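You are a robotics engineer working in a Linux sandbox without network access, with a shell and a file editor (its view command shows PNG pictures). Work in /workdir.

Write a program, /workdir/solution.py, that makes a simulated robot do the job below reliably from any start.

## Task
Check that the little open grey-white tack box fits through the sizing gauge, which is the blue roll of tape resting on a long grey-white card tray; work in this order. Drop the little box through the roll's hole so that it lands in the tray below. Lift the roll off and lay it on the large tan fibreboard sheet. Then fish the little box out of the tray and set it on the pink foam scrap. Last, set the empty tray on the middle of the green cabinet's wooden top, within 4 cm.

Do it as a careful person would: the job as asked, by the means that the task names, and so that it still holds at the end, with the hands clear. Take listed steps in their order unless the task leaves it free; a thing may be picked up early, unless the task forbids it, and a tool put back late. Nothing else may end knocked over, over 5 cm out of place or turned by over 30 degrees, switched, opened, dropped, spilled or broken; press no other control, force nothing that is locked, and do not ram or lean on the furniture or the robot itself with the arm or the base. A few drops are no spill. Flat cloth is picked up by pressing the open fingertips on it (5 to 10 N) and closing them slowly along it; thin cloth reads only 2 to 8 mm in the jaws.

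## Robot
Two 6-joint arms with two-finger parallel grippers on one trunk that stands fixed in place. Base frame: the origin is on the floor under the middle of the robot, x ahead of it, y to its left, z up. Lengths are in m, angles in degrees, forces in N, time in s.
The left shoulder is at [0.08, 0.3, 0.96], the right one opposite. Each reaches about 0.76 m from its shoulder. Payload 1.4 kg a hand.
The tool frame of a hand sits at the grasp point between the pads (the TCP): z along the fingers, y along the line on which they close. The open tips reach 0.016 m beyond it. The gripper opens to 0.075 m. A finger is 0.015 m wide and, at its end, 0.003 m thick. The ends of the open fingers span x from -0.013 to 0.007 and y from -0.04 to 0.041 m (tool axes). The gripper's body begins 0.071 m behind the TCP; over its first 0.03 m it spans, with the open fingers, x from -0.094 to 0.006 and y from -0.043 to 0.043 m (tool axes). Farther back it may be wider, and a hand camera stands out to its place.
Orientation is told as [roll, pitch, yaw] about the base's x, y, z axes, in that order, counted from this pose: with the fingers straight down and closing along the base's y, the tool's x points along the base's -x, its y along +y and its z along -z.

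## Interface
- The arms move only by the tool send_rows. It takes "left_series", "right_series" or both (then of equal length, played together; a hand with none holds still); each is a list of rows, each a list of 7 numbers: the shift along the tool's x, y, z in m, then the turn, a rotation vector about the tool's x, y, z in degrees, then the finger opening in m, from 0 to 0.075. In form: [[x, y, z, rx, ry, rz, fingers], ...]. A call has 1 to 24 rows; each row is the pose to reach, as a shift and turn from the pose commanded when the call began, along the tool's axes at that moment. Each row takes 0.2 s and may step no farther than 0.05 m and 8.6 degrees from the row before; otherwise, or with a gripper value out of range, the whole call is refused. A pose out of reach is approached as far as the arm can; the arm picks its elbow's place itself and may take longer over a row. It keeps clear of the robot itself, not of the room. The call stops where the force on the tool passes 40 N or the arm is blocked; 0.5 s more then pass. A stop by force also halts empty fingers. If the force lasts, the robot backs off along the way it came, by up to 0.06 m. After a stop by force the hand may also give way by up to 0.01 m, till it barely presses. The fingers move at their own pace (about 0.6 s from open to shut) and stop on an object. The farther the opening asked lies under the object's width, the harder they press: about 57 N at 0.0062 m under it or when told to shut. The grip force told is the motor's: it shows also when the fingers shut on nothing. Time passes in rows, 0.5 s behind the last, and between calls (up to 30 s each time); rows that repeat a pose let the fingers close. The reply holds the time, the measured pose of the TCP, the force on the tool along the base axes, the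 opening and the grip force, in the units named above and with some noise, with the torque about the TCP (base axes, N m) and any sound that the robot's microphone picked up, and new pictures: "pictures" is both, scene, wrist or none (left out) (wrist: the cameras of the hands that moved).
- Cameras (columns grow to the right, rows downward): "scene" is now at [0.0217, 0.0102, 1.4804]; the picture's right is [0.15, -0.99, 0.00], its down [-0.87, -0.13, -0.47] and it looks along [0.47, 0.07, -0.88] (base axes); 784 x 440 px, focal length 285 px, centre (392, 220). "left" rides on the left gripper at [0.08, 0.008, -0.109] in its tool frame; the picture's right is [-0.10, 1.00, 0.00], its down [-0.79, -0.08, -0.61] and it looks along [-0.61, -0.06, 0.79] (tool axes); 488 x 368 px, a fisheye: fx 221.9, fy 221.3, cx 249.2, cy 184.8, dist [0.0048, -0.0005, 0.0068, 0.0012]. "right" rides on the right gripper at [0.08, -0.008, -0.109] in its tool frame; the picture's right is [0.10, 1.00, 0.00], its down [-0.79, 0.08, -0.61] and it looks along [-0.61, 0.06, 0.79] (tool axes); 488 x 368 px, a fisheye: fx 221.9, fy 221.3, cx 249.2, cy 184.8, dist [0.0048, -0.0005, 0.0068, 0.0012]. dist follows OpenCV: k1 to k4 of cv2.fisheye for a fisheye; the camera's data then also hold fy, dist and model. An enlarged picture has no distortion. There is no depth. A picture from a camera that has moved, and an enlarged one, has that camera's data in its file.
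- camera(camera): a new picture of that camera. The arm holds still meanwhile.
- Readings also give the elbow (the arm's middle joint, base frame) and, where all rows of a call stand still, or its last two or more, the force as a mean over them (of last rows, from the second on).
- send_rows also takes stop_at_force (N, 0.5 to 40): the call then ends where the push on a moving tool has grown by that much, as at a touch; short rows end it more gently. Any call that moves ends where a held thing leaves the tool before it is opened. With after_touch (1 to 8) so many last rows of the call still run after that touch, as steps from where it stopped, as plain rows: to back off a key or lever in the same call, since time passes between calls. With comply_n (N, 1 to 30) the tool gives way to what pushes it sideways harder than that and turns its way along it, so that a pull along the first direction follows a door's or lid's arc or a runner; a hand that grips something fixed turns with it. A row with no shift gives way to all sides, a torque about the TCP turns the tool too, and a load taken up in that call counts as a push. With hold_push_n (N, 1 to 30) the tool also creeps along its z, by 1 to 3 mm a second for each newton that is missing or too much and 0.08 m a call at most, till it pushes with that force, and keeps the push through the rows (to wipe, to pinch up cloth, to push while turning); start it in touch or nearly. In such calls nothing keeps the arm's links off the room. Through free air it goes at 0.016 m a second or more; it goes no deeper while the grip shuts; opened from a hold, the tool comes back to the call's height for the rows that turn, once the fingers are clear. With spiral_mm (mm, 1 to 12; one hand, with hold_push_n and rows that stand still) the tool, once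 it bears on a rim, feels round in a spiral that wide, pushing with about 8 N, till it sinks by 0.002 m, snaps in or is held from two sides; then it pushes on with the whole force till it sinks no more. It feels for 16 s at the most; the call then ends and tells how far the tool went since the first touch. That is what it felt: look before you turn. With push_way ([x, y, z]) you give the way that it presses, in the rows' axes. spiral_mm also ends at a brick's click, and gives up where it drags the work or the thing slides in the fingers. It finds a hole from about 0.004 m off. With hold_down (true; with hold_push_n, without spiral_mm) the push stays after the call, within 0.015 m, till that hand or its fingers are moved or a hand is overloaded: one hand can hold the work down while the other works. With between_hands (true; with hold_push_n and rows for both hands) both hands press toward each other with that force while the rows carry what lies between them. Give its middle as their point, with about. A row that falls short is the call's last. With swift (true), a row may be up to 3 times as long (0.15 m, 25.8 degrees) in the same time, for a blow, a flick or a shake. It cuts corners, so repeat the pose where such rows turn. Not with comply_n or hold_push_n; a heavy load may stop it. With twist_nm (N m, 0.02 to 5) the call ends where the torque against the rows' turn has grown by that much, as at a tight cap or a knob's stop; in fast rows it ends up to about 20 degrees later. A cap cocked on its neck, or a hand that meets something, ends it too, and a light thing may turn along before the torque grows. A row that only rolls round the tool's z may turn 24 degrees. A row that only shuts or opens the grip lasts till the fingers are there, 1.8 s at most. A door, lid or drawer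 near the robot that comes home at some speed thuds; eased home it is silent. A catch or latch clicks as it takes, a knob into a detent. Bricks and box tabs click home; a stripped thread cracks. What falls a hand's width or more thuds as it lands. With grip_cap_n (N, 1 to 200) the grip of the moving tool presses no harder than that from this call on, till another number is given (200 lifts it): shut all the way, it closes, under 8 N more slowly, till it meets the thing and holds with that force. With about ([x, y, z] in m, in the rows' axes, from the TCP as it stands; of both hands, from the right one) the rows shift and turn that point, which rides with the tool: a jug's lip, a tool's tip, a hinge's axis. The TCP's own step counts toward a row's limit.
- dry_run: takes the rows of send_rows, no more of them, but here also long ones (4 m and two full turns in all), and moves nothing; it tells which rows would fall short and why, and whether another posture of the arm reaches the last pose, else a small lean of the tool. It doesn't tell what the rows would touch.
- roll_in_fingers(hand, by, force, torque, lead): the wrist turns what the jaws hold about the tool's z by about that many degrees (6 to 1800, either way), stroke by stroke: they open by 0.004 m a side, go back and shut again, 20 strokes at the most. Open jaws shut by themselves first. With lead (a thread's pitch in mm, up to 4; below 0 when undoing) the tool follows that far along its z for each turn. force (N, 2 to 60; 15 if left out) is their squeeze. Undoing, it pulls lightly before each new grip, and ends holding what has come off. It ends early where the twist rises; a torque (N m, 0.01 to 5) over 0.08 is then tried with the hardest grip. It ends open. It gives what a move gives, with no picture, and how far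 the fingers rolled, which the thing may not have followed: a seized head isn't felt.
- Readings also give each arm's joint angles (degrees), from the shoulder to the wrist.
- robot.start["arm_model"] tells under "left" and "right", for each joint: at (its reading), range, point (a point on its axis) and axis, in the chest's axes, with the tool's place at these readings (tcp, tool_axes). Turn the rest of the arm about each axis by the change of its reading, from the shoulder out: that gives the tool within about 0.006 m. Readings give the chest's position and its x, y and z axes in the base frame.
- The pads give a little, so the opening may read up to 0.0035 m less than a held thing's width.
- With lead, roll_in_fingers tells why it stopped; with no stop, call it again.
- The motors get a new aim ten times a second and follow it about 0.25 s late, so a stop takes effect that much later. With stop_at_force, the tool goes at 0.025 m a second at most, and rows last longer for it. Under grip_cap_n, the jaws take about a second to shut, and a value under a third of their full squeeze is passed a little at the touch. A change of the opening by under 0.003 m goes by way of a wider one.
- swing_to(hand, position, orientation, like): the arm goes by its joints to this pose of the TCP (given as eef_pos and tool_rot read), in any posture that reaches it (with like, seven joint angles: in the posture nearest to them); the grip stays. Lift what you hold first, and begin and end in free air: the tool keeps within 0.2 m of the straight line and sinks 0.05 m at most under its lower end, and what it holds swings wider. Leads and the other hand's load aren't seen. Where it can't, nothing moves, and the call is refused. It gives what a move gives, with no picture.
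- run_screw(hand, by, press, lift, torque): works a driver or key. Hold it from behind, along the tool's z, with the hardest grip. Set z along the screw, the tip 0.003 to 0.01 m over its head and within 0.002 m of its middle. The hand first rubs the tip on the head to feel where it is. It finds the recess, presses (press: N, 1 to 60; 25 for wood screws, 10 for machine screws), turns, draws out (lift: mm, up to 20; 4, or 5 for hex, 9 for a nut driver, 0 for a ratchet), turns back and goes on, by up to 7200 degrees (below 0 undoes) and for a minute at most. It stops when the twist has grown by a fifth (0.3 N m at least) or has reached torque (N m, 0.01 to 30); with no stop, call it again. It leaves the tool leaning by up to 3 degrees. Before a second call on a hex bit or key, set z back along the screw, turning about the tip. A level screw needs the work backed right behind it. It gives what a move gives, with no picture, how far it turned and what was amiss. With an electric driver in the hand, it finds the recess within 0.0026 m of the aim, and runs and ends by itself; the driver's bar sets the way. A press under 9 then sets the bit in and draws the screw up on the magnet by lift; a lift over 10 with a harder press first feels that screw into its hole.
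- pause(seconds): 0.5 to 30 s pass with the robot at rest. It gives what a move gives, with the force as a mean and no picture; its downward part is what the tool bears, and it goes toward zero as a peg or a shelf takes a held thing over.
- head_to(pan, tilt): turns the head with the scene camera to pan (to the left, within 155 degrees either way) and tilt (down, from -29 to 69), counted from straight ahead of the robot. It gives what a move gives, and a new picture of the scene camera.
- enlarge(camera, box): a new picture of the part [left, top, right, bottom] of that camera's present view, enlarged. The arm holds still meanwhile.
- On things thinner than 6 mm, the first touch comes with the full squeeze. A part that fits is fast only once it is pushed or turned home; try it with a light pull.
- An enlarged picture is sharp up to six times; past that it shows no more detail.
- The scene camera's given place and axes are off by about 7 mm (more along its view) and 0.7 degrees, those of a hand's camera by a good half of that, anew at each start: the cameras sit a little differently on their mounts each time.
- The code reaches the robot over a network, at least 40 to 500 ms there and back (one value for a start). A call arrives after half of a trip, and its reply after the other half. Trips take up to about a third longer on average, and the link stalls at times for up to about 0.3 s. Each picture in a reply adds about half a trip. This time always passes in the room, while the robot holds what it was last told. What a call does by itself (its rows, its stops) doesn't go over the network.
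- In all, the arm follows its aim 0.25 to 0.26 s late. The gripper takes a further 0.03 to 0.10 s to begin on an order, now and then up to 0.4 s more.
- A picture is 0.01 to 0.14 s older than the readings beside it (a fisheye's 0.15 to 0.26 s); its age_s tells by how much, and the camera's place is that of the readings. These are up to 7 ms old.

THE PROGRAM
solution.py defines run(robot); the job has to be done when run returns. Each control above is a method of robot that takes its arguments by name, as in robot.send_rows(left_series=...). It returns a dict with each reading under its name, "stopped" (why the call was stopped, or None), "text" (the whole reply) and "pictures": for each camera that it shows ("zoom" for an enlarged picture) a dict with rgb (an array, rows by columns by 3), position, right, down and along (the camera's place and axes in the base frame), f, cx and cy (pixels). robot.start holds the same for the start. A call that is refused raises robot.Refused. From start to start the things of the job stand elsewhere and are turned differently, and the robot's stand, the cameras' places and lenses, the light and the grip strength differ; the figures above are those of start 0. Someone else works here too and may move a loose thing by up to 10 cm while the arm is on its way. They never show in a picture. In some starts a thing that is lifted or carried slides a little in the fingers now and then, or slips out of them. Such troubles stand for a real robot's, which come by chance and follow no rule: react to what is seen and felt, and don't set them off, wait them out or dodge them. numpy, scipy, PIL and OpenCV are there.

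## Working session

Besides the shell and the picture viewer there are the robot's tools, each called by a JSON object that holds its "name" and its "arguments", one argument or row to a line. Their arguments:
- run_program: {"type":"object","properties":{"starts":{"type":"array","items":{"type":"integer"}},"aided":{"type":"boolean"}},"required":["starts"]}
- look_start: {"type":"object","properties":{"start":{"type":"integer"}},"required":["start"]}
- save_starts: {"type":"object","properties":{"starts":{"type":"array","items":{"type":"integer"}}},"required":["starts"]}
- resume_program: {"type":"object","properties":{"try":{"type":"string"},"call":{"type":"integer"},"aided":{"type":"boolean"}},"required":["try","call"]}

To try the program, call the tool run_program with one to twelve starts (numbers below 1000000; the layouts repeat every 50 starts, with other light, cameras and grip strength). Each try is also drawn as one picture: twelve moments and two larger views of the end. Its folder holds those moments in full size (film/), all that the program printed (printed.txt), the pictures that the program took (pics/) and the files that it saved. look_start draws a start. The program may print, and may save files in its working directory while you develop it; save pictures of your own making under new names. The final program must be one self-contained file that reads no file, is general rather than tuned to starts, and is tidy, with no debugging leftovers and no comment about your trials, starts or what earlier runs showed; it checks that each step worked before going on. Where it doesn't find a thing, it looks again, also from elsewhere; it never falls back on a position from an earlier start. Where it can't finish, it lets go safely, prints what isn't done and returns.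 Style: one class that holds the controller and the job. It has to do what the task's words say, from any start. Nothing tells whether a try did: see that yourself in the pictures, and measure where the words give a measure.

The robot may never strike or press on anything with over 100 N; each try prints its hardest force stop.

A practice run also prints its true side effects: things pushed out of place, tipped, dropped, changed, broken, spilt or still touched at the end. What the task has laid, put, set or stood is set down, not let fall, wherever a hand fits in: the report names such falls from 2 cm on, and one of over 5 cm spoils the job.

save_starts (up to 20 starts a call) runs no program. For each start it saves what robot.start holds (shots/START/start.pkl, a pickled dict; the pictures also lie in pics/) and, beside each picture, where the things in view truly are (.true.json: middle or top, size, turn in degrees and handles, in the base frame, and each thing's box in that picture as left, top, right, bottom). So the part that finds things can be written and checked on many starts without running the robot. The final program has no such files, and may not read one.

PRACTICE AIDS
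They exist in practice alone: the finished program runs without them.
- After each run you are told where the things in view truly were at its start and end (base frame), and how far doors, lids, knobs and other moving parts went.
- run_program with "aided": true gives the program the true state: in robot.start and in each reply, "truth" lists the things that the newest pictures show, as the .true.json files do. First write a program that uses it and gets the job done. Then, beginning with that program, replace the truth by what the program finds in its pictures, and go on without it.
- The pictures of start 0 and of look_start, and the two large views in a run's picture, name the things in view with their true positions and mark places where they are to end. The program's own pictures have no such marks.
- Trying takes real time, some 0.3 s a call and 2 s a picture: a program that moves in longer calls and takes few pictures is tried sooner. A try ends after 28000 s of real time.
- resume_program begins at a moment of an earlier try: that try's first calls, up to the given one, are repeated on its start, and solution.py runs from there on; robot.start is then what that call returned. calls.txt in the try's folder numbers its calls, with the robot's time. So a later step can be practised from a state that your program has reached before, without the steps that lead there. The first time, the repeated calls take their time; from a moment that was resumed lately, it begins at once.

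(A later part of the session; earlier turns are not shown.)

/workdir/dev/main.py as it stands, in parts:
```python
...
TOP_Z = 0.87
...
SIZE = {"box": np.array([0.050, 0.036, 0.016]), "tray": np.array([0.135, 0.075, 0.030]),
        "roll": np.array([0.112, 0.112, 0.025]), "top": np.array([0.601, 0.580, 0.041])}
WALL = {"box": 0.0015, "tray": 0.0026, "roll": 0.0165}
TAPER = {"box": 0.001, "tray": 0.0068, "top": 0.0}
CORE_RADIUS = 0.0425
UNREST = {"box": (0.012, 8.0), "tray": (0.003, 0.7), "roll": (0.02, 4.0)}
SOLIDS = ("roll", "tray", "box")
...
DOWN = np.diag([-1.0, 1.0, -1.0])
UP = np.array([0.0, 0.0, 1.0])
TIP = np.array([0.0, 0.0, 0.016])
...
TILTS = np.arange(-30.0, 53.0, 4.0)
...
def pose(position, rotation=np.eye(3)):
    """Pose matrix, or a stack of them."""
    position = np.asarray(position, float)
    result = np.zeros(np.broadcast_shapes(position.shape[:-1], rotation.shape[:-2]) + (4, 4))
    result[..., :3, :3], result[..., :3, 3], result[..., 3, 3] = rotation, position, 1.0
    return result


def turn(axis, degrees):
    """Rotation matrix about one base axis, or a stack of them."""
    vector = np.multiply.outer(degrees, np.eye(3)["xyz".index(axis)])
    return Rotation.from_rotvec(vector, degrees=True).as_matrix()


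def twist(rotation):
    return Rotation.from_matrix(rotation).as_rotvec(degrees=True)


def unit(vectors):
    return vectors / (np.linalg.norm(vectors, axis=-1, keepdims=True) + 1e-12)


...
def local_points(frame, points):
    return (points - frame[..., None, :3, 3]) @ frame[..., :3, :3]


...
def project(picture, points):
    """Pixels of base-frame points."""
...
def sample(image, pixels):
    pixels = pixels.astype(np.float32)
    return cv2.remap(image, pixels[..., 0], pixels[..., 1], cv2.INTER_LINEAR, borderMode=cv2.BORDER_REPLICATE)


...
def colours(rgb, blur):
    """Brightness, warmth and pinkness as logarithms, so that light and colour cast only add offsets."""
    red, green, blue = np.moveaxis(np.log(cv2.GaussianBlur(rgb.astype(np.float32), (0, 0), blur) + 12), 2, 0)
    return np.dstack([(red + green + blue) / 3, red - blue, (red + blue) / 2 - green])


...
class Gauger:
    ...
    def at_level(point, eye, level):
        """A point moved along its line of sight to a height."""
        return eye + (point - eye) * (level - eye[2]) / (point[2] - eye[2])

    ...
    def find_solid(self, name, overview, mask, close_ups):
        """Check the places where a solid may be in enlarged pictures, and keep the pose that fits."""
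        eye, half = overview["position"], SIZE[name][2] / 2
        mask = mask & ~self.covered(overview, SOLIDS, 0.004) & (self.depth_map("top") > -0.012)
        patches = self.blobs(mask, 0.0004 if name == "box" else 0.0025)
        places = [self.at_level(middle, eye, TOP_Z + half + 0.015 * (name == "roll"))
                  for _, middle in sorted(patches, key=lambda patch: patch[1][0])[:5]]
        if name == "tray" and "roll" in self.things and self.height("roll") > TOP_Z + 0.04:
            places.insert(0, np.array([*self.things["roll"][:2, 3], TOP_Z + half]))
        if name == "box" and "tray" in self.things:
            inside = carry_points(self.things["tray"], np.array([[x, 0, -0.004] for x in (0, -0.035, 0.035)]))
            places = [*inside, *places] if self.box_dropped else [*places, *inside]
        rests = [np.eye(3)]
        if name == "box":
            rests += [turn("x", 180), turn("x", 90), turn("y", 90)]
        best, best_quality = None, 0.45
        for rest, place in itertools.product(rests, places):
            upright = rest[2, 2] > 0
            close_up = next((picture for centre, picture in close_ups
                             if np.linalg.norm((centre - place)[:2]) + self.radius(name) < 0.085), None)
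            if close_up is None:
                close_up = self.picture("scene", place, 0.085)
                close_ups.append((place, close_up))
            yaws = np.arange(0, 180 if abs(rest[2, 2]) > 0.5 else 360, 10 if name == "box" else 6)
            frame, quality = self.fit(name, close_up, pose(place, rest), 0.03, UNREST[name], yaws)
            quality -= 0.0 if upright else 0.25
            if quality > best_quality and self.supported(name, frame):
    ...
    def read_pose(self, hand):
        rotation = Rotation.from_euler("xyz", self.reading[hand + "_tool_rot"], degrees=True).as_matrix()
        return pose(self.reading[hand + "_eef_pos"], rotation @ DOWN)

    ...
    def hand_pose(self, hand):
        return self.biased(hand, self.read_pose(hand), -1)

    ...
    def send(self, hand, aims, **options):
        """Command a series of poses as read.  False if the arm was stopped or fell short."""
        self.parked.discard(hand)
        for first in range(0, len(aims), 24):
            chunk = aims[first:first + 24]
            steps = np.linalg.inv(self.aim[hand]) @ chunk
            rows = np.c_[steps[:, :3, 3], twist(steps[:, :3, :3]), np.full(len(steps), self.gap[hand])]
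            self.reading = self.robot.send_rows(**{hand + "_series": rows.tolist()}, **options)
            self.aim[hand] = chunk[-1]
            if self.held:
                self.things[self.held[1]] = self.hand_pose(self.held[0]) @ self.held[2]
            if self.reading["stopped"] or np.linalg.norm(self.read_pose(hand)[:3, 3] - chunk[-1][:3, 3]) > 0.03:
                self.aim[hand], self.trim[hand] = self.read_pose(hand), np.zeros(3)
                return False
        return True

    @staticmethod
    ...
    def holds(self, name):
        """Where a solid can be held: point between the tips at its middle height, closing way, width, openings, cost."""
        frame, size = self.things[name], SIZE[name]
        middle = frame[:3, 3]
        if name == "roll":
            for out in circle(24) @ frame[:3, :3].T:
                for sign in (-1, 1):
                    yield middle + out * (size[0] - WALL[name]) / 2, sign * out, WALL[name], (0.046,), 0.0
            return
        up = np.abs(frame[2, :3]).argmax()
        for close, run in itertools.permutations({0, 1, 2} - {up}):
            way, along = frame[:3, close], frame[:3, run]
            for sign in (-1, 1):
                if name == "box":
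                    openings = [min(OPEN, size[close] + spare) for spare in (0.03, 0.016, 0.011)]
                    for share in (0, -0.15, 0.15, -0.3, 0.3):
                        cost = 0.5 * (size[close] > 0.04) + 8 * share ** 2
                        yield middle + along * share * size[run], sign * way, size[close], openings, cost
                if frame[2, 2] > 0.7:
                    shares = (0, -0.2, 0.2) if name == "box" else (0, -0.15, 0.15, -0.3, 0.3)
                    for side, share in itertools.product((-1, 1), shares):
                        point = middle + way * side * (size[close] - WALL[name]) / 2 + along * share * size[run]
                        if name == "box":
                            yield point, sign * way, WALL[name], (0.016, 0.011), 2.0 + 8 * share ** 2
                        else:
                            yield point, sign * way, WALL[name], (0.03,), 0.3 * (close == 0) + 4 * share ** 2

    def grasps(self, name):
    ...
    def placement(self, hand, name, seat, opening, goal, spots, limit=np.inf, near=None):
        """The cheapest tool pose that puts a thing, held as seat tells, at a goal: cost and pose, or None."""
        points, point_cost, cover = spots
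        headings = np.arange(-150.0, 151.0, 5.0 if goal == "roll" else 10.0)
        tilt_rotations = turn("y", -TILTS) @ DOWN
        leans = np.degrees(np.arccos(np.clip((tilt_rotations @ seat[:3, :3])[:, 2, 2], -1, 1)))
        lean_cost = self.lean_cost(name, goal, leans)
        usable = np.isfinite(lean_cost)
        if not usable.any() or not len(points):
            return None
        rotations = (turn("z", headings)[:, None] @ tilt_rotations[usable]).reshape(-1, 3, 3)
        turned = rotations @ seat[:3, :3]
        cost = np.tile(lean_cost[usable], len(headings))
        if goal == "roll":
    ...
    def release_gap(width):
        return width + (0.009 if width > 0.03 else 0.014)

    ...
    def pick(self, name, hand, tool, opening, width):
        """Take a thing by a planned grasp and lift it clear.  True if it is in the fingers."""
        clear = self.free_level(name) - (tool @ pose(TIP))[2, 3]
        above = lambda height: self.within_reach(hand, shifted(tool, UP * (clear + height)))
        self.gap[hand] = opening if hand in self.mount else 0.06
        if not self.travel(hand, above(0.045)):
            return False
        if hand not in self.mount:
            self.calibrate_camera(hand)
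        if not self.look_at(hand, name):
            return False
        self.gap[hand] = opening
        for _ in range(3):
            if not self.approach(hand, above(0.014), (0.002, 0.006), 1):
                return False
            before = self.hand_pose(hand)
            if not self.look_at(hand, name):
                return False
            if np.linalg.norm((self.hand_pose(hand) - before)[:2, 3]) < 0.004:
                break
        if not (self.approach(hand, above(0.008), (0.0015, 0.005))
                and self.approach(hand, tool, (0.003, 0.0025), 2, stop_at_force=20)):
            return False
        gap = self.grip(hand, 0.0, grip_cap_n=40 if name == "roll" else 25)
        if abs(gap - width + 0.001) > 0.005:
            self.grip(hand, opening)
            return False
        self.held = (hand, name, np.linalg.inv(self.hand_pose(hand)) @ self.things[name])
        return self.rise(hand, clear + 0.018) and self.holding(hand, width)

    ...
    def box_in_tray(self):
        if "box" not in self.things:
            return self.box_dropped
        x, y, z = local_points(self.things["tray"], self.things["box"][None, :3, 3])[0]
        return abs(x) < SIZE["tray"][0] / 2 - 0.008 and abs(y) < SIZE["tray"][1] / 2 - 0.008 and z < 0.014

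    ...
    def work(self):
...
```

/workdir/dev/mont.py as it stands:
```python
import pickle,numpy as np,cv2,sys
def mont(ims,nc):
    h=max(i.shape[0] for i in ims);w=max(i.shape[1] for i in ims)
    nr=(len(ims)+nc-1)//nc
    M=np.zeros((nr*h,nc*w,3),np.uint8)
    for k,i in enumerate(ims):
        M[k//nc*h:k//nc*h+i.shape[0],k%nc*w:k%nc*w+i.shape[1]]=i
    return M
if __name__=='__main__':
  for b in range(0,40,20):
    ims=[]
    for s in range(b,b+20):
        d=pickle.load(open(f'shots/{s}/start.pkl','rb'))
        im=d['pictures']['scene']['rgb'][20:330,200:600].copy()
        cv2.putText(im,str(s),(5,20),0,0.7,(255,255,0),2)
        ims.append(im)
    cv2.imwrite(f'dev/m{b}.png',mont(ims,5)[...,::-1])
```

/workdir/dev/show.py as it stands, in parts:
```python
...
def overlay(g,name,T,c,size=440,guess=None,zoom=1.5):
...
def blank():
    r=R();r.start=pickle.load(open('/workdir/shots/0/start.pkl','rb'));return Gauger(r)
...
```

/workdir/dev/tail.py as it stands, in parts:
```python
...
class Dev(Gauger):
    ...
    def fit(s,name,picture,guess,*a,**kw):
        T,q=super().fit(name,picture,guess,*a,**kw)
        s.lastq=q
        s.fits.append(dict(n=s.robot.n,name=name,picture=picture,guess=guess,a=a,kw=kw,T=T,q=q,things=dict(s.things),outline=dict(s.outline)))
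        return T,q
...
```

```bash
cd /workdir; dev/lg 008_start9 8 24; echo ...; dev/lg 008_start9 105 160; echo; dev/lg 008_start38 8 62; echo; dev/lg 008_start21 95 112
```

```text
[11] survey True roll(0.649 -0.134 0.912 y-0 t0) tray(0.650 -0.131 0.885 y2 t0) box(0.464 -0.358 0.888 y-6 t90) sheet(0.671 0.021 0.872 y0 t0) foam(0.643 -0.383 0.872 y0 t0) 29s
[11] plan box roll ('right', '(0.463 -0.368 0.904 h-96 tilt-30)', 0.075, 0.05, 'roll') 0.1s
[14]   mount right [nan nan nan]
[15]   look box True q0.62 [ 24.3   9.3 -19.9] [-0.1 -2.   0.4]
[17]     appr True (0.463 -0.368 0.934 h-96 tilt-30) miss [-1.   1.  -1.4] calls 2 F [5.1, -2.1, 0.1]
[18]   look box False q0.40 [0. 0. 0.] [0. 0. 0.]
[18] GIVE UP ('right', 'box', np.float64(0.05))
...
[109] survey True sheet(0.671 0.021 0.872 y0 t0) foam(0.643 -0.383 0.872 y0 t0) roll(0.660 0.021 0.882 y-0 t0) tray(0.651 -0.131 0.885 y0 t0) box(0.649 -0.386 0.878 y30 t0) 17s
[109] plan tray top ('right', '(0.619 -0.095 0.896 h0 tilt46)', 0.03, 0.0026, 'top') 0.2s
[111]   look tray True q0.79 [ 0.9 -8.4 -1.5] [ 0.3 -0.2  0.6]
[113]     appr True (0.619 -0.095 0.925 h0 tilt46) miss [-0.1 -0.8  3.7] calls 2 F [4.3, 2.4, 1.8]
[114]   look tray True q0.84 [ 0.1 -0.5  0.5] [-0.1 -0.   0.1]
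[115]     appr True (0.619 -0.095 0.919 h0 tilt46) miss [-0.1 -0.7  4.4] calls 1 F [-4.4, -2.8, 1.7]
[117]     appr True (0.619 -0.095 0.896 h0 tilt46) miss [-0.3  0.1 -0.6] calls 2 F [-2.9, -1.4, 1.6]
[118]   grip 0.0 0.0022 22.9
[120]   inhand False q0.41 [0. 0. 0.] [0. 0. 0.] gap 0.0022
[120] GIVE UP ('right', 'tray', 0.0026)
[121]   inhand False q0.45 [0. 0. 0.] [0. 0. 0.] gap 0.0022
[122]   grip 0.017 0.0163 0.0
[131] survey True sheet(0.671 0.021 0.872 y0 t0) foam(0.643 -0.383 0.872 y0 t0) roll(0.660 0.021 0.882 y-0 t0) tray(0.650 -0.126 0.885 y0 t0) box(0.649 -0.386 0.878 y30 t0) 17s
[131] plan tray top ('right', '(0.619 -0.090 0.896 h0 tilt46)', 0.03, 0.0026, 'top') 0.2s
[133]   look tray True q0.83 [-0.5 -0.5 -0.6] [0.  0.1 0.1]
[134]     appr True (0.619 -0.090 0.925 h0 tilt46) miss [ 0.9  1.  -3.4] calls 1 F [10.8, 4.8, 2.5]
[135]   look tray True q0.82 [ 0.2  0.6 -0.1] [-0.1 -0.   0. ]
[138]     appr True (0.619 -0.090 0.919 h0 tilt46) miss [ 0.5 -0.9  0.9] calls 3 F [-3.9, -2.1, -3.1]
[141]     appr True (0.619 -0.090 0.896 h0 tilt46) miss [0.2 0.3 2.4] calls 3 F [2.6, 1.6, 1.6]
[142]   grip 0.0 0.0026 28.5
[144]   inhand True q0.47 [-2.9 -3.8  8.8] [2.1 2.  3.1] gap 0.0022
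[146]   inhand False q0.37 [0. 0. 0.] [0. 0. 0.] gap 0.0022
[146] GIVE UP ('right', 'tray', 0.0026)
[147]   inhand False q0.40 [0. 0. 0.] [0. 0. 0.] gap 0.0022
[148]   grip 0.017 0.0163 0.0
[156] survey True sheet(0.671 0.021 0.872 y0 t0) foam(0.643 -0.383 0.872 y0 t0) roll(0.660 0.021 0.882 y-0 t0) tray(0.742 -0.189 0.885 y20 t0) box(0.649 -0.386 0.878 y30 t0) 15s

[9] survey True roll(0.550 0.053 0.912 y0 t0) tray(0.550 0.053 0.885 y90 t0) box(0.426 -0.080 0.878 y9 t0) sheet(0.382 0.047 0.872 y0 t0) foam(0.681 -0.064 0.872 y0 t0) 17s
[9] plan box roll ('left', '(0.423 -0.081 0.889 h9 tilt42)', 0.066, 0.036, 'roll') 0.4s
[11]   mount left [-1.7 -7.6  8. ]
[12]   look box True q0.91 [-4.2 -3.9  4.2] [ 0.1 -1.6 -1.8]
[14]     appr True (0.423 -0.081 0.912 h9 tilt42) miss [-0.2 -0.3  1.1] calls 2 F [1.4, -5.0, 2.6]
[15]   look box True q0.84 [-2.3 -0.4  1.1] [-0.1 -0.  -0.2]
[16]     appr True (0.423 -0.081 0.906 h9 tilt42) miss [-1.  -0.2 -1.3] calls 1 F [-1.1, 1.4, 0.9]
[17]     appr True (0.423 -0.081 0.889 h9 tilt42) miss [ 0.2 -1.   1.7] calls 1 F [-0.2, -1.9, 2.7]
[18]   grip 0.0 0.0347 25.2
[20]   inhand True q0.65 [-1.8 -1.4  1.1] [ 1.5 -2.2  0.9] gap 0.0347
[22]   inhand True q0.73 [ 5.9 -1.5  4.5] [-0.1 -1.3 -0.8] gap 0.0342
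[23]   look roll False q0.80 [0. 0. 0.] [0. 0. 0.]
[24]   find_again roll False (0.550 0.053 0.912 y0 t0)
[24] GIVE UP ('left', 'box', np.float64(0.036))
[25]   inhand True q0.62 [10.4 -0.7  0.9] [-5.8 -0.  -3.6] gap 0.0342
[28]     appr True (0.368 -0.047 0.901 h20 tilt38) miss [-0.1 -0.7  0.9] calls 2 F [0.2, 0.0, 2.7]
[29]   grip 0.045 0.0451 0.1
[36] survey True sheet(0.382 0.047 0.872 y0 t0) foam(0.681 -0.064 0.872 y0 t0) roll(0.549 0.053 0.912 y0 t0) tray(0.550 0.053 0.885 y90 t0) box(0.371 -0.049 0.878 y20 t0) 11s
[36] plan box roll ('left', '(0.368 -0.050 0.889 h20 tilt42)', 0.066, 0.036, 'roll') 0.4s
[38]   look box True q0.89 [ 1.4 -1.3 -1.3] [-0.4  0.5 -0.2]
[39]     appr True (0.368 -0.050 0.912 h20 tilt42) miss [-1.6  0.6 -2.4] calls 1 F [2.9, -4.4, 1.3]
[40]   look box True q0.83 [-0.   0.7 -1.1] [-0.2  0.   0.1]
[41]     appr True (0.368 -0.050 0.906 h20 tilt42) miss [-0.3  0.   0.8] calls 1 F [1.9, -1.0, 1.9]
[43]     appr True (0.368 -0.050 0.889 h20 tilt42) miss [-0.4 -0.8  1.7] calls 2 F [3.5, -5.2, 3.5]
[44]   grip 0.0 0.0347 24.7
[46]   inhand True q0.82 [-1.2 -0.5  2.8] [ 1.3 -0.   0.4] gap 0.0344
[48]   inhand True q0.72 [ 2.9 -2.1  1.4] [ 0.1 -1.4 -0.2] gap 0.0344
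[49]   look roll False q0.82 [0. 0. 0.] [0. 0. 0.]
[50]   find_again roll False (0.549 0.053 0.912 y0 t0)
[50] GIVE UP ('left', 'box', np.float64(0.036))
[51]   inhand True q0.64 [ 9.7 -1.2 -0.2] [-4.6  1.1 -3.6] gap 0.0344
[54]     appr True (0.368 -0.054 0.898 h-80 tilt42) miss [-0.4 -1.3  1.1] calls 2 F [1.4, 0.0, 2.0]
[55]   grip 0.045 0.0454 0.1
[62] survey True sheet(0.385 0.040 0.872 y0 t0) foam(0.681 -0.064 0.872 y0 t0) roll(0.549 0.053 0.912 y0 t0) tray(0.550 0.053 0.885 y90 t0) box(0.375 -0.056 0.878 y99 t0) 11s
[62] plan box roll ('left', '(0.375 -0.052 0.889 h-81 tilt42)', 0.066, 0.036, 'roll') 0.3s

[96]   look tray True q0.72 [ 1.4 -6.8 -0.6] [ 0.2 -0.4  1.1]
[98]     appr True (0.619 -0.179 0.925 h0 tilt46) miss [ 0.6 -0.1  4.4] calls 2 F [0.5, -1.1, 2.7]
[99]   look tray True q0.77 [-0.5 -0.2 -0.4] [-0.1 -0.1  0.5]
[100]     appr True (0.619 -0.179 0.919 h0 tilt46) miss [1.2 0.3 3.4] calls 1 F [0.9, -1.0, 2.1]
[103]     appr True (0.619 -0.179 0.896 h0 tilt46) miss [0.7 0.2 2.4] calls 3 F [0.2, 0.2, 1.6]
[104]   grip 0.0 0.0022 27.6
[106]   inhand False q0.45 [0. 0. 0.] [0. 0. 0.] gap 0.0022
[106] GIVE UP ('right', 'tray', 0.0026)
[107]   inhand True q0.48 [ 0.6 -6.  -0.9] [ 2.8  1.4 -1.4] gap 0.0022
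[110]     appr True (0.589 -0.160 0.909 h60 tilt50) miss [0.5 0.6 3.7] calls 2 F [-0.4, 0.2, 2.3]
[111]   grip 0.017 0.0173 0.0
```

```bash
cd /workdir/dev; python - <<'EOF'
from show import *
import glob
g=blank();ims=[]
for run in ['007_start0']+['008_start%d'%s for s in (1,6,7,9,17,21,29,38)]:
    F=pickle.load(open(f'../runs/{run}/fits.pkl','rb'))
    f=max([f for f in F if f['name']=='box' and f['n']>F[-1]['n']-6],key=lambda f:f['q'])
    g.things=f['things'];g.outline=f['outline']
    im=overlay(g,f['name'],f['T'],f['picture'],400,None,2.6)
    cv2.putText(im,f"{run} [{f['n']}] {f['name']} q{f['q']:.2f}",(4,16),0,.55,(0,255,0),2);ims.append(im)
F=pickle.load(open(f'../runs/008_start9/fits.pkl','rb'))
for f in F:
    if f['n']<=11 and f['name']=='box': print(f['n'],f['T'][:3,3].round(3),round(f['q'],2),f['guess'][:3,3].round(3),f['guess'][2,2].round())
for f in sorted([f for f in F if f['n']<=11 and f['name']=='box'],key=lambda f:-f['q'])[:2]:
    g.things=f['things'];ims.append(overlay(g,f['name'],f['T'],f['picture'],400,None,2.6))
ims.append(cv2.resize(cv2.imread(sorted(glob.glob('../runs/008_start9/pics/*zoom.png'))[0])[:,172:612],(400,400)))
cv2.imwrite('a.png',mont(ims,4))
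EOF
```

```text
9 [0.492 0.123 0.878] 0.36 [0.467 0.104 0.878] 1.0
10 [ 0.471 -0.364  0.869] 0.39 [ 0.467 -0.377  0.878] 1.0
11 [ 0.498 -0.477  0.883] 0.34 [ 0.468 -0.497  0.878] 1.0
11 [ 0.461 -0.39   0.861] 0.48 [ 0.474 -0.42   0.878] 1.0
11 [ 0.471 -0.364  0.87 ] 0.38 [ 0.479 -0.359  0.878] 1.0
11 [ 0.642 -0.123  0.872] 0.0 [ 0.65  -0.131  0.881] 1.0
11 [ 0.614 -0.125  0.879] 0.0 [ 0.615 -0.132  0.881] 1.0
11 [ 0.675 -0.141  0.888] 0.31 [ 0.685 -0.13   0.881] 1.0
11 [0.461 0.122 0.874] 0.46 [0.467 0.104 0.878] -1.0
11 [ 0.464 -0.392  0.858] 0.61 [ 0.467 -0.377  0.878] -1.0
11 [ 0.522 -0.496  0.859] 0.46 [ 0.468 -0.497  0.878] -1.0
11 [ 0.462 -0.391  0.86 ] 0.64 [ 0.474 -0.42   0.878] -1.0
11 [ 0.463 -0.391  0.859] 0.61 [ 0.479 -0.359  0.878] -1.0
11 [ 0.681 -0.139  0.882] 0.4 [ 0.65  -0.131  0.881] -1.0
11 [ 0.656 -0.114  0.879] 0.21 [ 0.615 -0.132  0.881] -1.0
11 [ 0.677 -0.136  0.885] 0.56 [ 0.685 -0.13   0.881] -1.0
11 [0.462 0.122 0.875] 0.62 [0.467 0.104 0.878] 0.0
11 [ 0.47  -0.362  0.881] 0.62 [ 0.467 -0.377  0.878] 0.0
11 [ 0.497 -0.48   0.889] 0.5 [ 0.468 -0.497  0.878] 0.0
11 [ 0.454 -0.383  0.875] 0.61 [ 0.474 -0.42   0.878] 0.0
11 [ 0.471 -0.364  0.877] 0.63 [ 0.479 -0.359  0.878] 0.0
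11 [ 0.638 -0.149  0.874] 0.0 [ 0.65  -0.131  0.881] 0.0
11 [ 0.618 -0.127  0.883] 0.0 [ 0.615 -0.132  0.881] 0.0
11 [ 0.677 -0.149  0.88 ] 0.42 [ 0.685 -0.13   0.881] 0.0
11 [0.455 0.116 0.875] 0.4 [0.467 0.104 0.878] 0.0
11 [ 0.477 -0.37   0.873] 0.51 [ 0.467 -0.377  0.878] 0.0
11 [ 0.491 -0.48   0.891] 0.54 [ 0.468 -0.497  0.878] 0.0
11 [ 0.452 -0.381  0.873] 0.5 [ 0.474 -0.42   0.878] 0.0
11 [ 0.479 -0.372  0.87 ] 0.51 [ 0.479 -0.359  0.878] 0.0
11 [ 0.67  -0.138  0.882] 0.36 [ 0.65  -0.131  0.881] 0.0
11 [ 0.616 -0.12   0.88 ] 0.0 [ 0.615 -0.132  0.881] 0.0
11 [ 0.669 -0.103  0.88 ] 0.21 [ 0.685 -0.13   0.881] 0.0
```

View /workdir/dev/a.png

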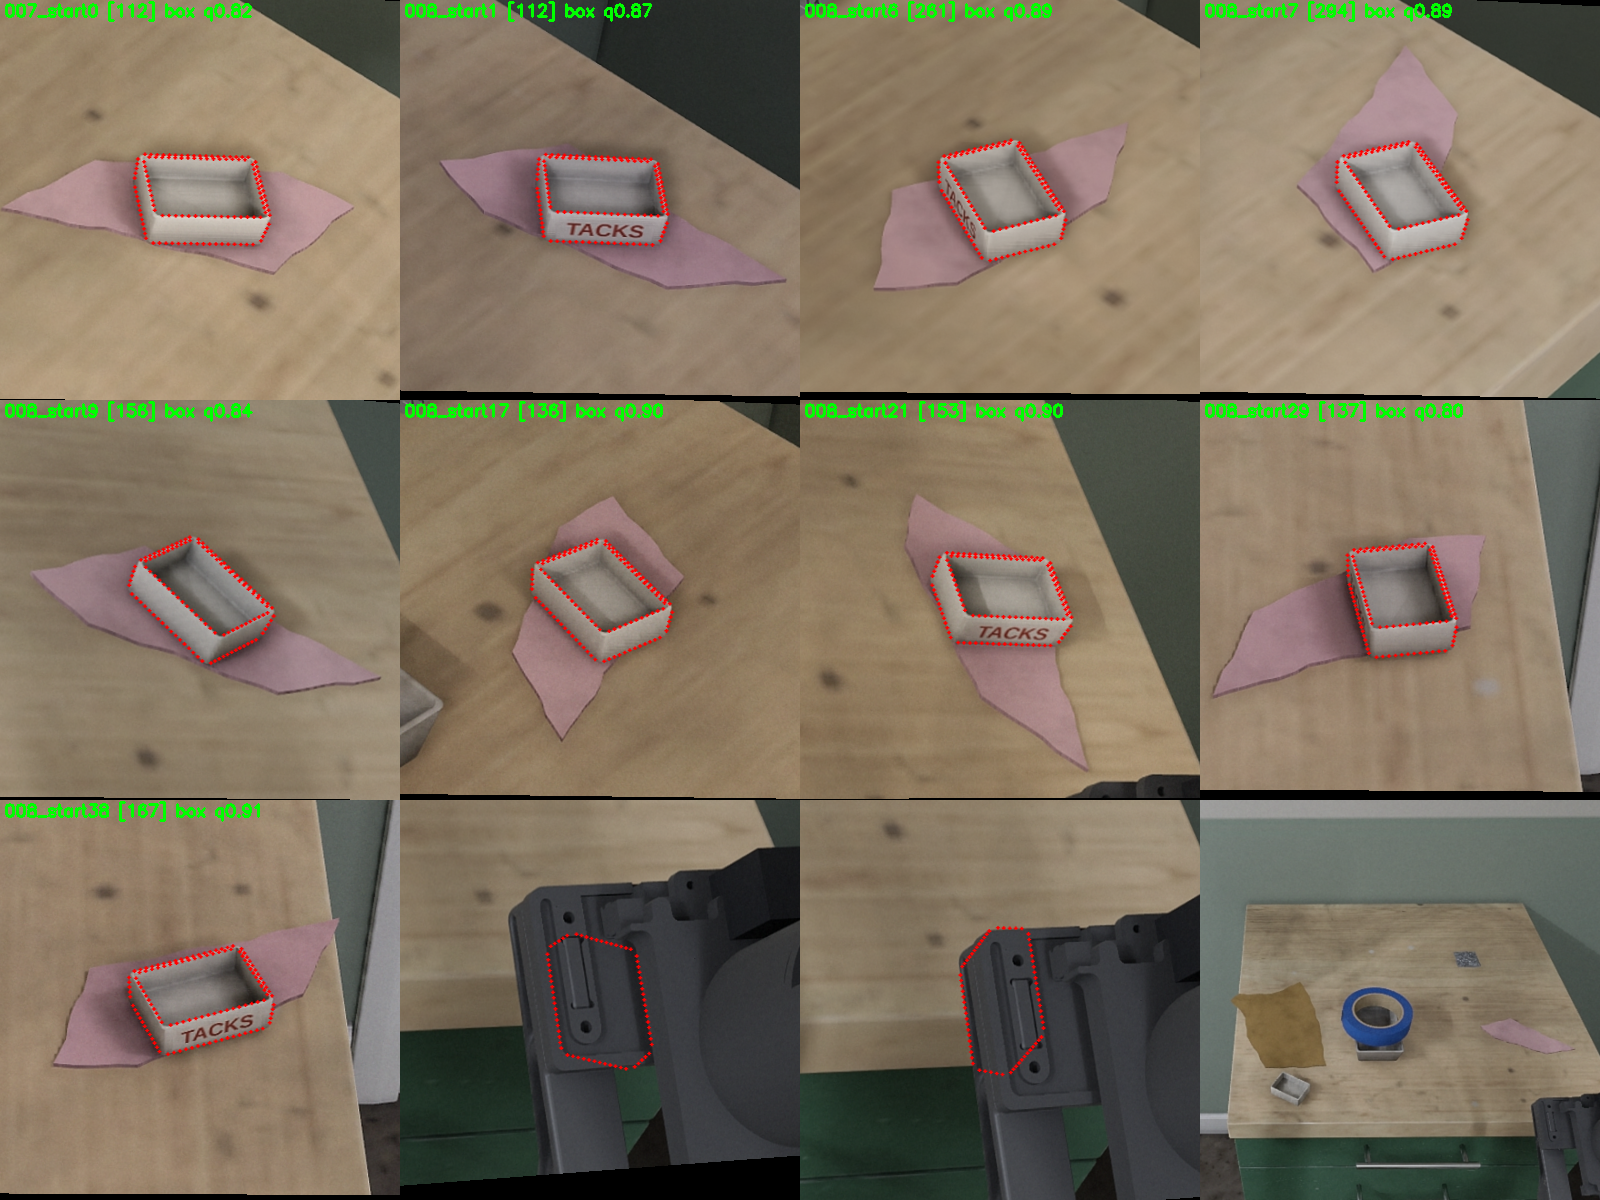

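```bash
cd /workdir/dev; python - <<'EOF'
from show import *
np.set_printoptions(precision=1,suppress=True,linewidth=190)
g=blank()
for run in ['007_start0']+['008_start%d'%s for s in (1,6,7,9,17,21,29,38)]:
    F=pickle.load(open(f'../runs/{run}/fits.pkl','rb'));k=0
    for f in F:
        if f['name']=='tray' and f['a'][0]==0.012 and k<3:
            k+=1
            g.things=f['things'];tool=f['picture']['tool'];G=f['guess'];tip=tool@pose(TIP*.5)
            loc=local_points(G,tip[None,:3,3])[0];ax=np.argmin(SIZE['tray'][:2]/2-abs(loc[:2]));out=G[:3,ax]*np.sign(loc[ax])
            best=None
            for a in (0,11):
                M=pose(tip[:3,3],Rotation.from_rotvec(np.cross(out,G[:3,2])*a,degrees=True).as_matrix())@pose(-tip[:3,3])
                T,q=g.fit('tray',f['picture'],M@G,*f['a'])
                if best is None or q>best[1]: best=(T,q)
            T,q=best;S=np.linalg.inv(tool)@T
            print(run,f['n'],'ax',ax,'q %.2f->%.2f'%(f['q'],q),'wall lean %.1f'%np.degrees(np.arcsin(abs(S[1,2]))),'skew %.1f'%np.degrees(np.arcsin(S[1,1-ax])),'tip in tray',local_points(T,(tool@pose(TIP))[None,:3,3])[0]*1e3)
    print('   box q in surveys', [(f['n'],round(float(f['q']),2)) for f in F if f['name']=='box' and 'tool' not in f['picture'] and f['q']>.45][:9], 'tray', [round(float(f['q']),2) for f in F if f['name']=='tray' and 'tool' not in f['picture']][:7])
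EOF
```

```text
007_start0 97 ax 1 q 0.89->0.89 wall lean 10.7 skew -0.8 tip in tray [-19.5 -31.6  -2.5]
007_start0 99 ax 1 q 0.85->0.87 wall lean 11.5 skew -1.1 tip in tray [-19.8 -31.7  -3. ]
   box q in surveys [(8, 0.93), (34, 0.87), (58, 0.82), (84, 0.83), (112, 0.82)] tray [0.76, 0.76, 0.85, 0.81, 0.8]
008_start1 98 ax 1 q 0.87->0.87 wall lean 11.2 skew -0.9 tip in tray [-16.5 -31.4  -4.6]
008_start1 100 ax 1 q 0.66->0.66 wall lean 11.4 skew -0.4 tip in tray [-16.1 -33.1  -5.1]
   box q in surveys [(9, 0.93), (35, 0.86), (59, 0.82), (86, 0.89), (112, 0.87)] tray [0.83, 0.83, 0.87, 0.82, 0.85]
008_start6 104 ax 0 q 0.30->0.64 wall lean 11.2 skew 0.7 tip in tray [61.9 -2.7 -4.5]
008_start6 105 ax 0 q 0.33->0.64 wall lean 11.2 skew 0.5 tip in tray [61.7 -3.1 -4.5]
008_start6 131 ax 0 q 0.37->0.85 wall lean 12.1 skew -0.7 tip in tray [62.  -0.1 -2.9]
   box q in surveys [(9, 0.92), (35, 0.72), (63, 0.89), (89, 0.89), (112, 0.89), (140, 0.89), (159, 0.89), (179, 0.89), (198, 0.89)] tray [0.79, 0.79, 0.85, 0.81, 0.81, 0.84, 0.8]
008_start7 148 ax 0 q 0.40->0.67 wall lean 10.8 skew -3.4 tip in tray [-62.8   7.5  -3.6]
008_start7 149 ax 0 q 0.42->0.67 wall lean 10.8 skew -3.4 tip in tray [-62.8   7.6  -3.8]
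008_start7 167 ax 0 q 0.34->0.67 wall lean 10.9 skew -1.7 tip in tray [-63.7   5.1   4.4]
   box q in surveys [(9, 0.92), (36, 0.75), (58, 0.9), (65, 0.85), (90, 0.9), (111, 0.89), (137, 0.88), (157, 0.88), (175, 0.88)] tray [0.79, 0.79, 0.86, 0.86, 0.85, 0.83, 0.82]
008_start9 120 ax 1 q 0.41->0.77 wall lean 11.1 skew 5.0 tip in tray [-18.4  29.1  -1. ]
008_start9 121 ax 1 q 0.45->0.76 wall lean 10.9 skew 5.0 tip in tray [-18.7  28.9  -1. ]
008_start9 144 ax 1 q 0.47->0.68 wall lean 11.1 skew -2.4 tip in tray [-23.   35.1   2.7]
   box q in surveys [(11, 0.48), (11, 0.46), (11, 0.61), (11, 0.46), (11, 0.64), (11, 0.61), (11, 0.56), (11, 0.62), (11, 0.62)] tray [0.79, 0.81, 0.83, 0.77, 0.26, 0.71, 0.24]
008_start17 98 ax 1 q 0.51->0.75 wall lean 11.3 skew 4.1 tip in tray [-16.6  29.7  -1.5]
008_start17 100 ax 1 q 0.43->0.70 wall lean 10.8 skew 1.4 tip in tray [-29.3  32.4   6.3]
008_start17 101 ax 1 q 0.46->0.70 wall lean 10.8 skew 1.6 tip in tray [-28.4  32.2   5.8]
   box q in surveys [(9, 0.92), (36, 0.79), (61, 0.87), (87, 0.91), (112, 0.91), (136, 0.9)] tray [0.82, 0.82, 0.88, 0.82, 0.81, 0.84]
008_start21 106 ax 1 q 0.45->0.76 wall lean 11.5 skew -0.6 tip in tray [-21.7 -35.7   3.9]
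008_start21 107 ax 1 q 0.48->0.76 wall lean 11.6 skew -0.8 tip in tray [-22.1 -36.    4.1]
008_start21 136 ax 1 q 0.55->0.55 wall lean 7.1 skew 6.0 tip in tray [-15.2  28.8   6.1]
   box q in surveys [(10, 0.52), (11, 0.9), (39, 0.69), (66, 0.87), (94, 0.89), (120, 0.93), (153, 0.9)] tray [0.82, 0.81, 0.92, 0.36, 0.83, 0.82, 0.33]
008_start29 124 ax 0 q 0.68->0.68 wall lean 10.3 skew 1.7 tip in tray [63.2  2.  -4. ]
008_start29 126 ax 0 q 0.80->0.80 wall lean 10.4 skew 1.3 tip in tray [63.   1.2 -3.8]
   box q in surveys [(8, 0.92), (36, 0.88), (61, 0.94), (86, 0.86), (112, 0.83), (137, 0.8)] tray [0.79, 0.79, 0.87, 0.81, 0.77, 0.77]
008_start38 152 ax 1 q 0.64->0.65 wall lean 13.6 skew 2.9 tip in tray [-3.6 26.3 -7.4]
008_start38 154 ax 1 q 0.59->0.59 wall lean 13.1 skew 3.3 tip in tray [-4.  26.7 -6.2]
   box q in surveys [(9, 0.92), (36, 0.92), (62, 0.94), (88, 0.88), (114, 0.9), (140, 0.9), (165, 0.48), (167, 0.91)] tray [0.73, 0.74, 0.76, 0.77, 0.89, 0.81, 0.84]
```

```bash
cd /workdir/dev; cp main.py main_v1.py; python - <<'EOF'
s=open('main.py').read()
def rep(a,b,n=1):
    global s
    assert s.count(a)==n,(a,s.count(a))
    s=s.replace(a,b)
rep('CORE_RADIUS = 0.0425\n','FLARE = {"box": 0.0, "tray": 11.0}\nCORE_RADIUS = 0.0425\n')
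# settle
rep('''            self.aim[hand] = chunk[-1]
            if self.held:
                self.things[self.held[1]] = self.hand_pose(self.held[0]) @ self.held[2]
            if self.reading["stopped"] or np.linalg.norm(self.read_pose(hand)[:3, 3] - chunk[-1][:3, 3]) > 0.03:
                self.aim[hand], self.trim[hand] = self.read_pose(hand), np.zeros(3)
                return False
        return True
''','''            self.aim[hand], stopped = chunk[-1], self.reading["stopped"]
            if stopped:
                break
        self.settle(hand)
        if self.held:
            self.things[self.held[1]] = self.hand_pose(self.held[0]) @ self.held[2]
        if stopped or np.linalg.norm((self.read_pose(hand) - self.aim[hand])[:3, 3]) > 0.03:
            self.aim[hand], self.trim[hand] = self.read_pose(hand), np.zeros(3)
            return False
        return True

    def settle(self, hand):
        """Wait till the soft arm has come to rest, so that readings and pictures agree."""
        for _ in range(6):
            before = self.read_pose(hand)
            self.reading = self.robot.pause(seconds=0.5)
            if np.linalg.norm((self.read_pose(hand) - before)[:3, 3]) < 0.002:
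                break
''')
# box candidates
rep('''        places = [self.at_level(middle, eye, TOP_Z + half + 0.015 * (name == "roll"))
                  for _, middle in sorted(patches, key=lambda patch: patch[1][0])[:5]]
''','''        if name == "box":
            brightness = sample(colours(overview["rgb"], 0.8), project(overview, self.floor_plan))[..., 0]
            patches.sort(key=lambda patch: -np.percentile(brightness[patch[0]], 80))
        places = [self.at_level(middle, eye, TOP_Z + half + 0.015 * (name == "roll")) for _, middle in patches[:3]]
''')
rep('upright = rest[2, 2] > 0\n','upright = rest[2, 2] > 0.5\n')
# flare
rep('''                        point = middle + way * side * (size[close] - WALL[name]) / 2 + along * share * size[run]
                        if name == "box":
                            yield point, sign * way, WALL[name], (0.016, 0.011), 2.0 + 8 * share ** 2
                        else:
                            yield point, sign * way, WALL[name], (0.03,), 0.3 * (close == 0) + 4 * share ** 2
''','''                        out = (size[close] - WALL[name]) / 2 - 0.6 * TAPER[name]
                        point = middle + way * side * out + along * share * size[run]
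                        square = sign * unit(way - frame[:3, 2] * side * np.tan(np.radians(FLARE[name])))
                        if name == "box":
                            yield point, square, WALL[name], (0.016, 0.011), 2.0 + 8 * share ** 2
                        else:
                            yield point, square, WALL[name], (0.03,), 0.3 * (close == 0) + 4 * share ** 2
''')
rep('''        tilt_rotations = turn("y", -TILTS) @ DOWN
''','''        sideways = np.degrees(np.arcsin(seat[1, 2])) if abs(seat[1, 2]) < 0.4 else 0.0
        tilt_rotations = turn("x", sideways) @ turn("y", -TILTS) @ DOWN
''')
rep('return width + (0.009 if width > 0.03 else 0.014)','return width + (0.009 if width > 0.03 else 0.016)')
# reference
rep('''        self.gap[hand] = opening if hand in self.mount else 0.06
''','''        landmark = "tray" if name == "box" and self.box_in_tray() else name
        self.gap[hand] = opening if hand in self.mount else 0.06
''')
rep('''        if not self.look_at(hand, name):
            return False
        self.gap''','''        if not self.look_at(hand, landmark):
            return False
        self.gap''')
rep('''            if not self.look_at(hand, name):
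                return False
            if np''','''            if not self.look_at(hand, landmark):
                return False
            if np''')
open('main.py','w').write(s)
EOF
cat > tail.py <<'EOF'


# ---- dev harness
import pickle, time, traceback
LOG=open('log.txt','w',buffering=1)
def log(*a): print(*a,file=LOG)
NAMES={'small tack box':'box','white card tray':'tray','tan fibreboard sheet':'sheet','pink foam offcut':'foam','green cabinet worktop':'top','masking tape':'roll'}
class Spy:
    def __init__(s, robot): s.r=robot; s.start=robot.start; s.Refused=robot.Refused; s.n=0; s.calls=[]; s.truth={}
    def __getattr__(s, k):
        f=getattr(s.r,k)
        def g(**kw):
            r=f(**kw); s.n+=1
            s.calls.append((s.n,k,kw,{a:b for a,b in r.items() if a!='pictures'}))
            if r.get('pictures'): s.truth={NAMES[t['name']]:t for t in r.get('truth',[]) if t['name'] in NAMES}
            if r.get('stopped'): log(f'[{s.n}] STOP', r['stopped'])
            snd=[l for l in r['text'].split('\n') if 'sound' in l or 'hear' in l]
            if snd: log(f'[{s.n}]',snd)
            return r
        return g
def _f(T): return 'None' if T is None else '(%.3f %.3f %.3f y%.0f t%.0f)'%(*T[:3,3],np.degrees(np.arctan2(T[1,0],T[0,0])),np.degrees(np.arccos(np.clip(T[2,2],-1,1))))
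def _t(T): return '(%.3f %.3f %.3f h%.0f s%.0f t%.0f)'%(*T[:3,3],*(Rotation.from_matrix(T[:3,:3]@DOWN).as_euler('ZXY',degrees=True)*[1,1,-1]))
def _v(v,k=1e3): return '['+' '.join('%.1f'%(x*k) for x in v)+']'
class Dev(Gauger):
    k=0;fits=[]
    def p(s,*a): log(f'[{s.robot.n}]',*a)
    def err(s,name):
        t=s.robot.truth.get(name)
        if not t or name not in s.things or 'centre' not in t: return ''
        return 'ERR'+_v(s.things[name][:3,3]-t['centre'])+'t%d'%t.get('tilt',0)
    def fit(s,name,picture,guess,*a,**kw):
        T,q=super().fit(name,picture,guess,*a,**kw)
        s.lastq=q
        s.fits.append(dict(n=s.robot.n,name=name,picture=picture,guess=guess,a=a,kw=kw,T=T,q=q,things=dict(s.things),outline=dict(s.outline)))
        return T,q
    def survey(s,needed):
        r=super().survey(needed); s.p('survey',r,' '.join(k+_f(v)+(s.err(k) if k in SOLIDS else '') for k,v in s.things.items())); return r
    def plan(s,name,goal):
        t=time.time();r=super().plan(name,goal); s.p('plan',name,goal,r and (r[0],_t(r[1]),round(float(r[2]),3),float(r[3]),r[4]),'%.1fs'%(time.time()-t)); return r
    def calibrate_camera(s,hand):
        super().calibrate_camera(hand); s.p('  mount',hand,_v(s.mount.get(hand,np.full(3,np.nan))))
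    def look_at(s,hand,name,*a,**kw):
        A=s.hand_pose(hand);r=super().look_at(hand,name,*a,**kw);B=s.hand_pose(hand)
        s.p('  look',name,r,'q%.2f'%s.lastq,_v((B-A)[:3,3]),_v(twist(B[:3,:3]@A[:3,:3].T),1),'bias',_v(s.bias[hand][0]),_v(twist(s.bias[hand][1]),1),s.err(s.held[1]) if s.held else ''); return r
    def look_in_hand(s,hand,*a,**kw):
        A=s.held[2];r=super().look_in_hand(hand,*a,**kw);B=s.held[2]
        s.p('  inhand',r,'q%.2f'%s.lastq,_v((B-A)[:3,3]),_v(twist(B[:3,:3]@A[:3,:3].T),1),'gap',s.reading[hand+'_finger_gap'],s.err(s.held[1])); return r
    def find_again(s,hand,name):
        r=super().find_again(hand,name); s.p('  find_again',name,r,_f(s.things[name])); print('FIND AGAIN',s.robot.n,name,r); return r
    def approach(s,hand,tool,*a,**kw):
        n=s.robot.n;r=super().approach(hand,tool,*a,**kw)
        s.p('    appr',r,_t(tool),'miss',_v((s.hand_pose(hand)-tool)[:3,3]),'calls',s.robot.n-n,'F',_v(s.reading[hand+'_force'],1)); return r
    def grip(s,hand,gap,**kw):
        r=super().grip(hand,gap,**kw); s.p('  grip',round(gap,3),r,s.reading[hand+'_grip_force']); return r
    def let_go(s,hand,*a):
        if 'truth' in s.robot.start:
            s.robot.camera(camera=hand); t=s.robot.truth.get(s.held[1]); s.p('  letgo',s.held[1],s.err(s.held[1]),t and (t['centre'],t['foot_top_z'],t['yaw']))
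        return super().let_go(hand,*a)
    def give_up(s,*a):
        s.p('GIVE UP',a[:2]);print('GIVE UP',s.robot.n,a[:2]); return super().give_up(*a)
def run(robot):
    d=Dev(Spy(robot));t=time.time()
    try:
        d.work()
        #EXTRA
    except Exception: traceback.print_exc(file=__import__('sys').stdout)
    pickle.dump(d.fits,open('fits.pkl','wb'));pickle.dump(d.robot.calls,open('calls.pkl','wb'))
EOF
./mk; sed -i 's/#EXTRA/[(d.grip(h,0.0,grip_cap_n=25),d.grip(h,0.03),d.grip(h,0.0,grip_cap_n=40)) for h in SIDE]/' ../solution.py
```

```text
(no output)
```

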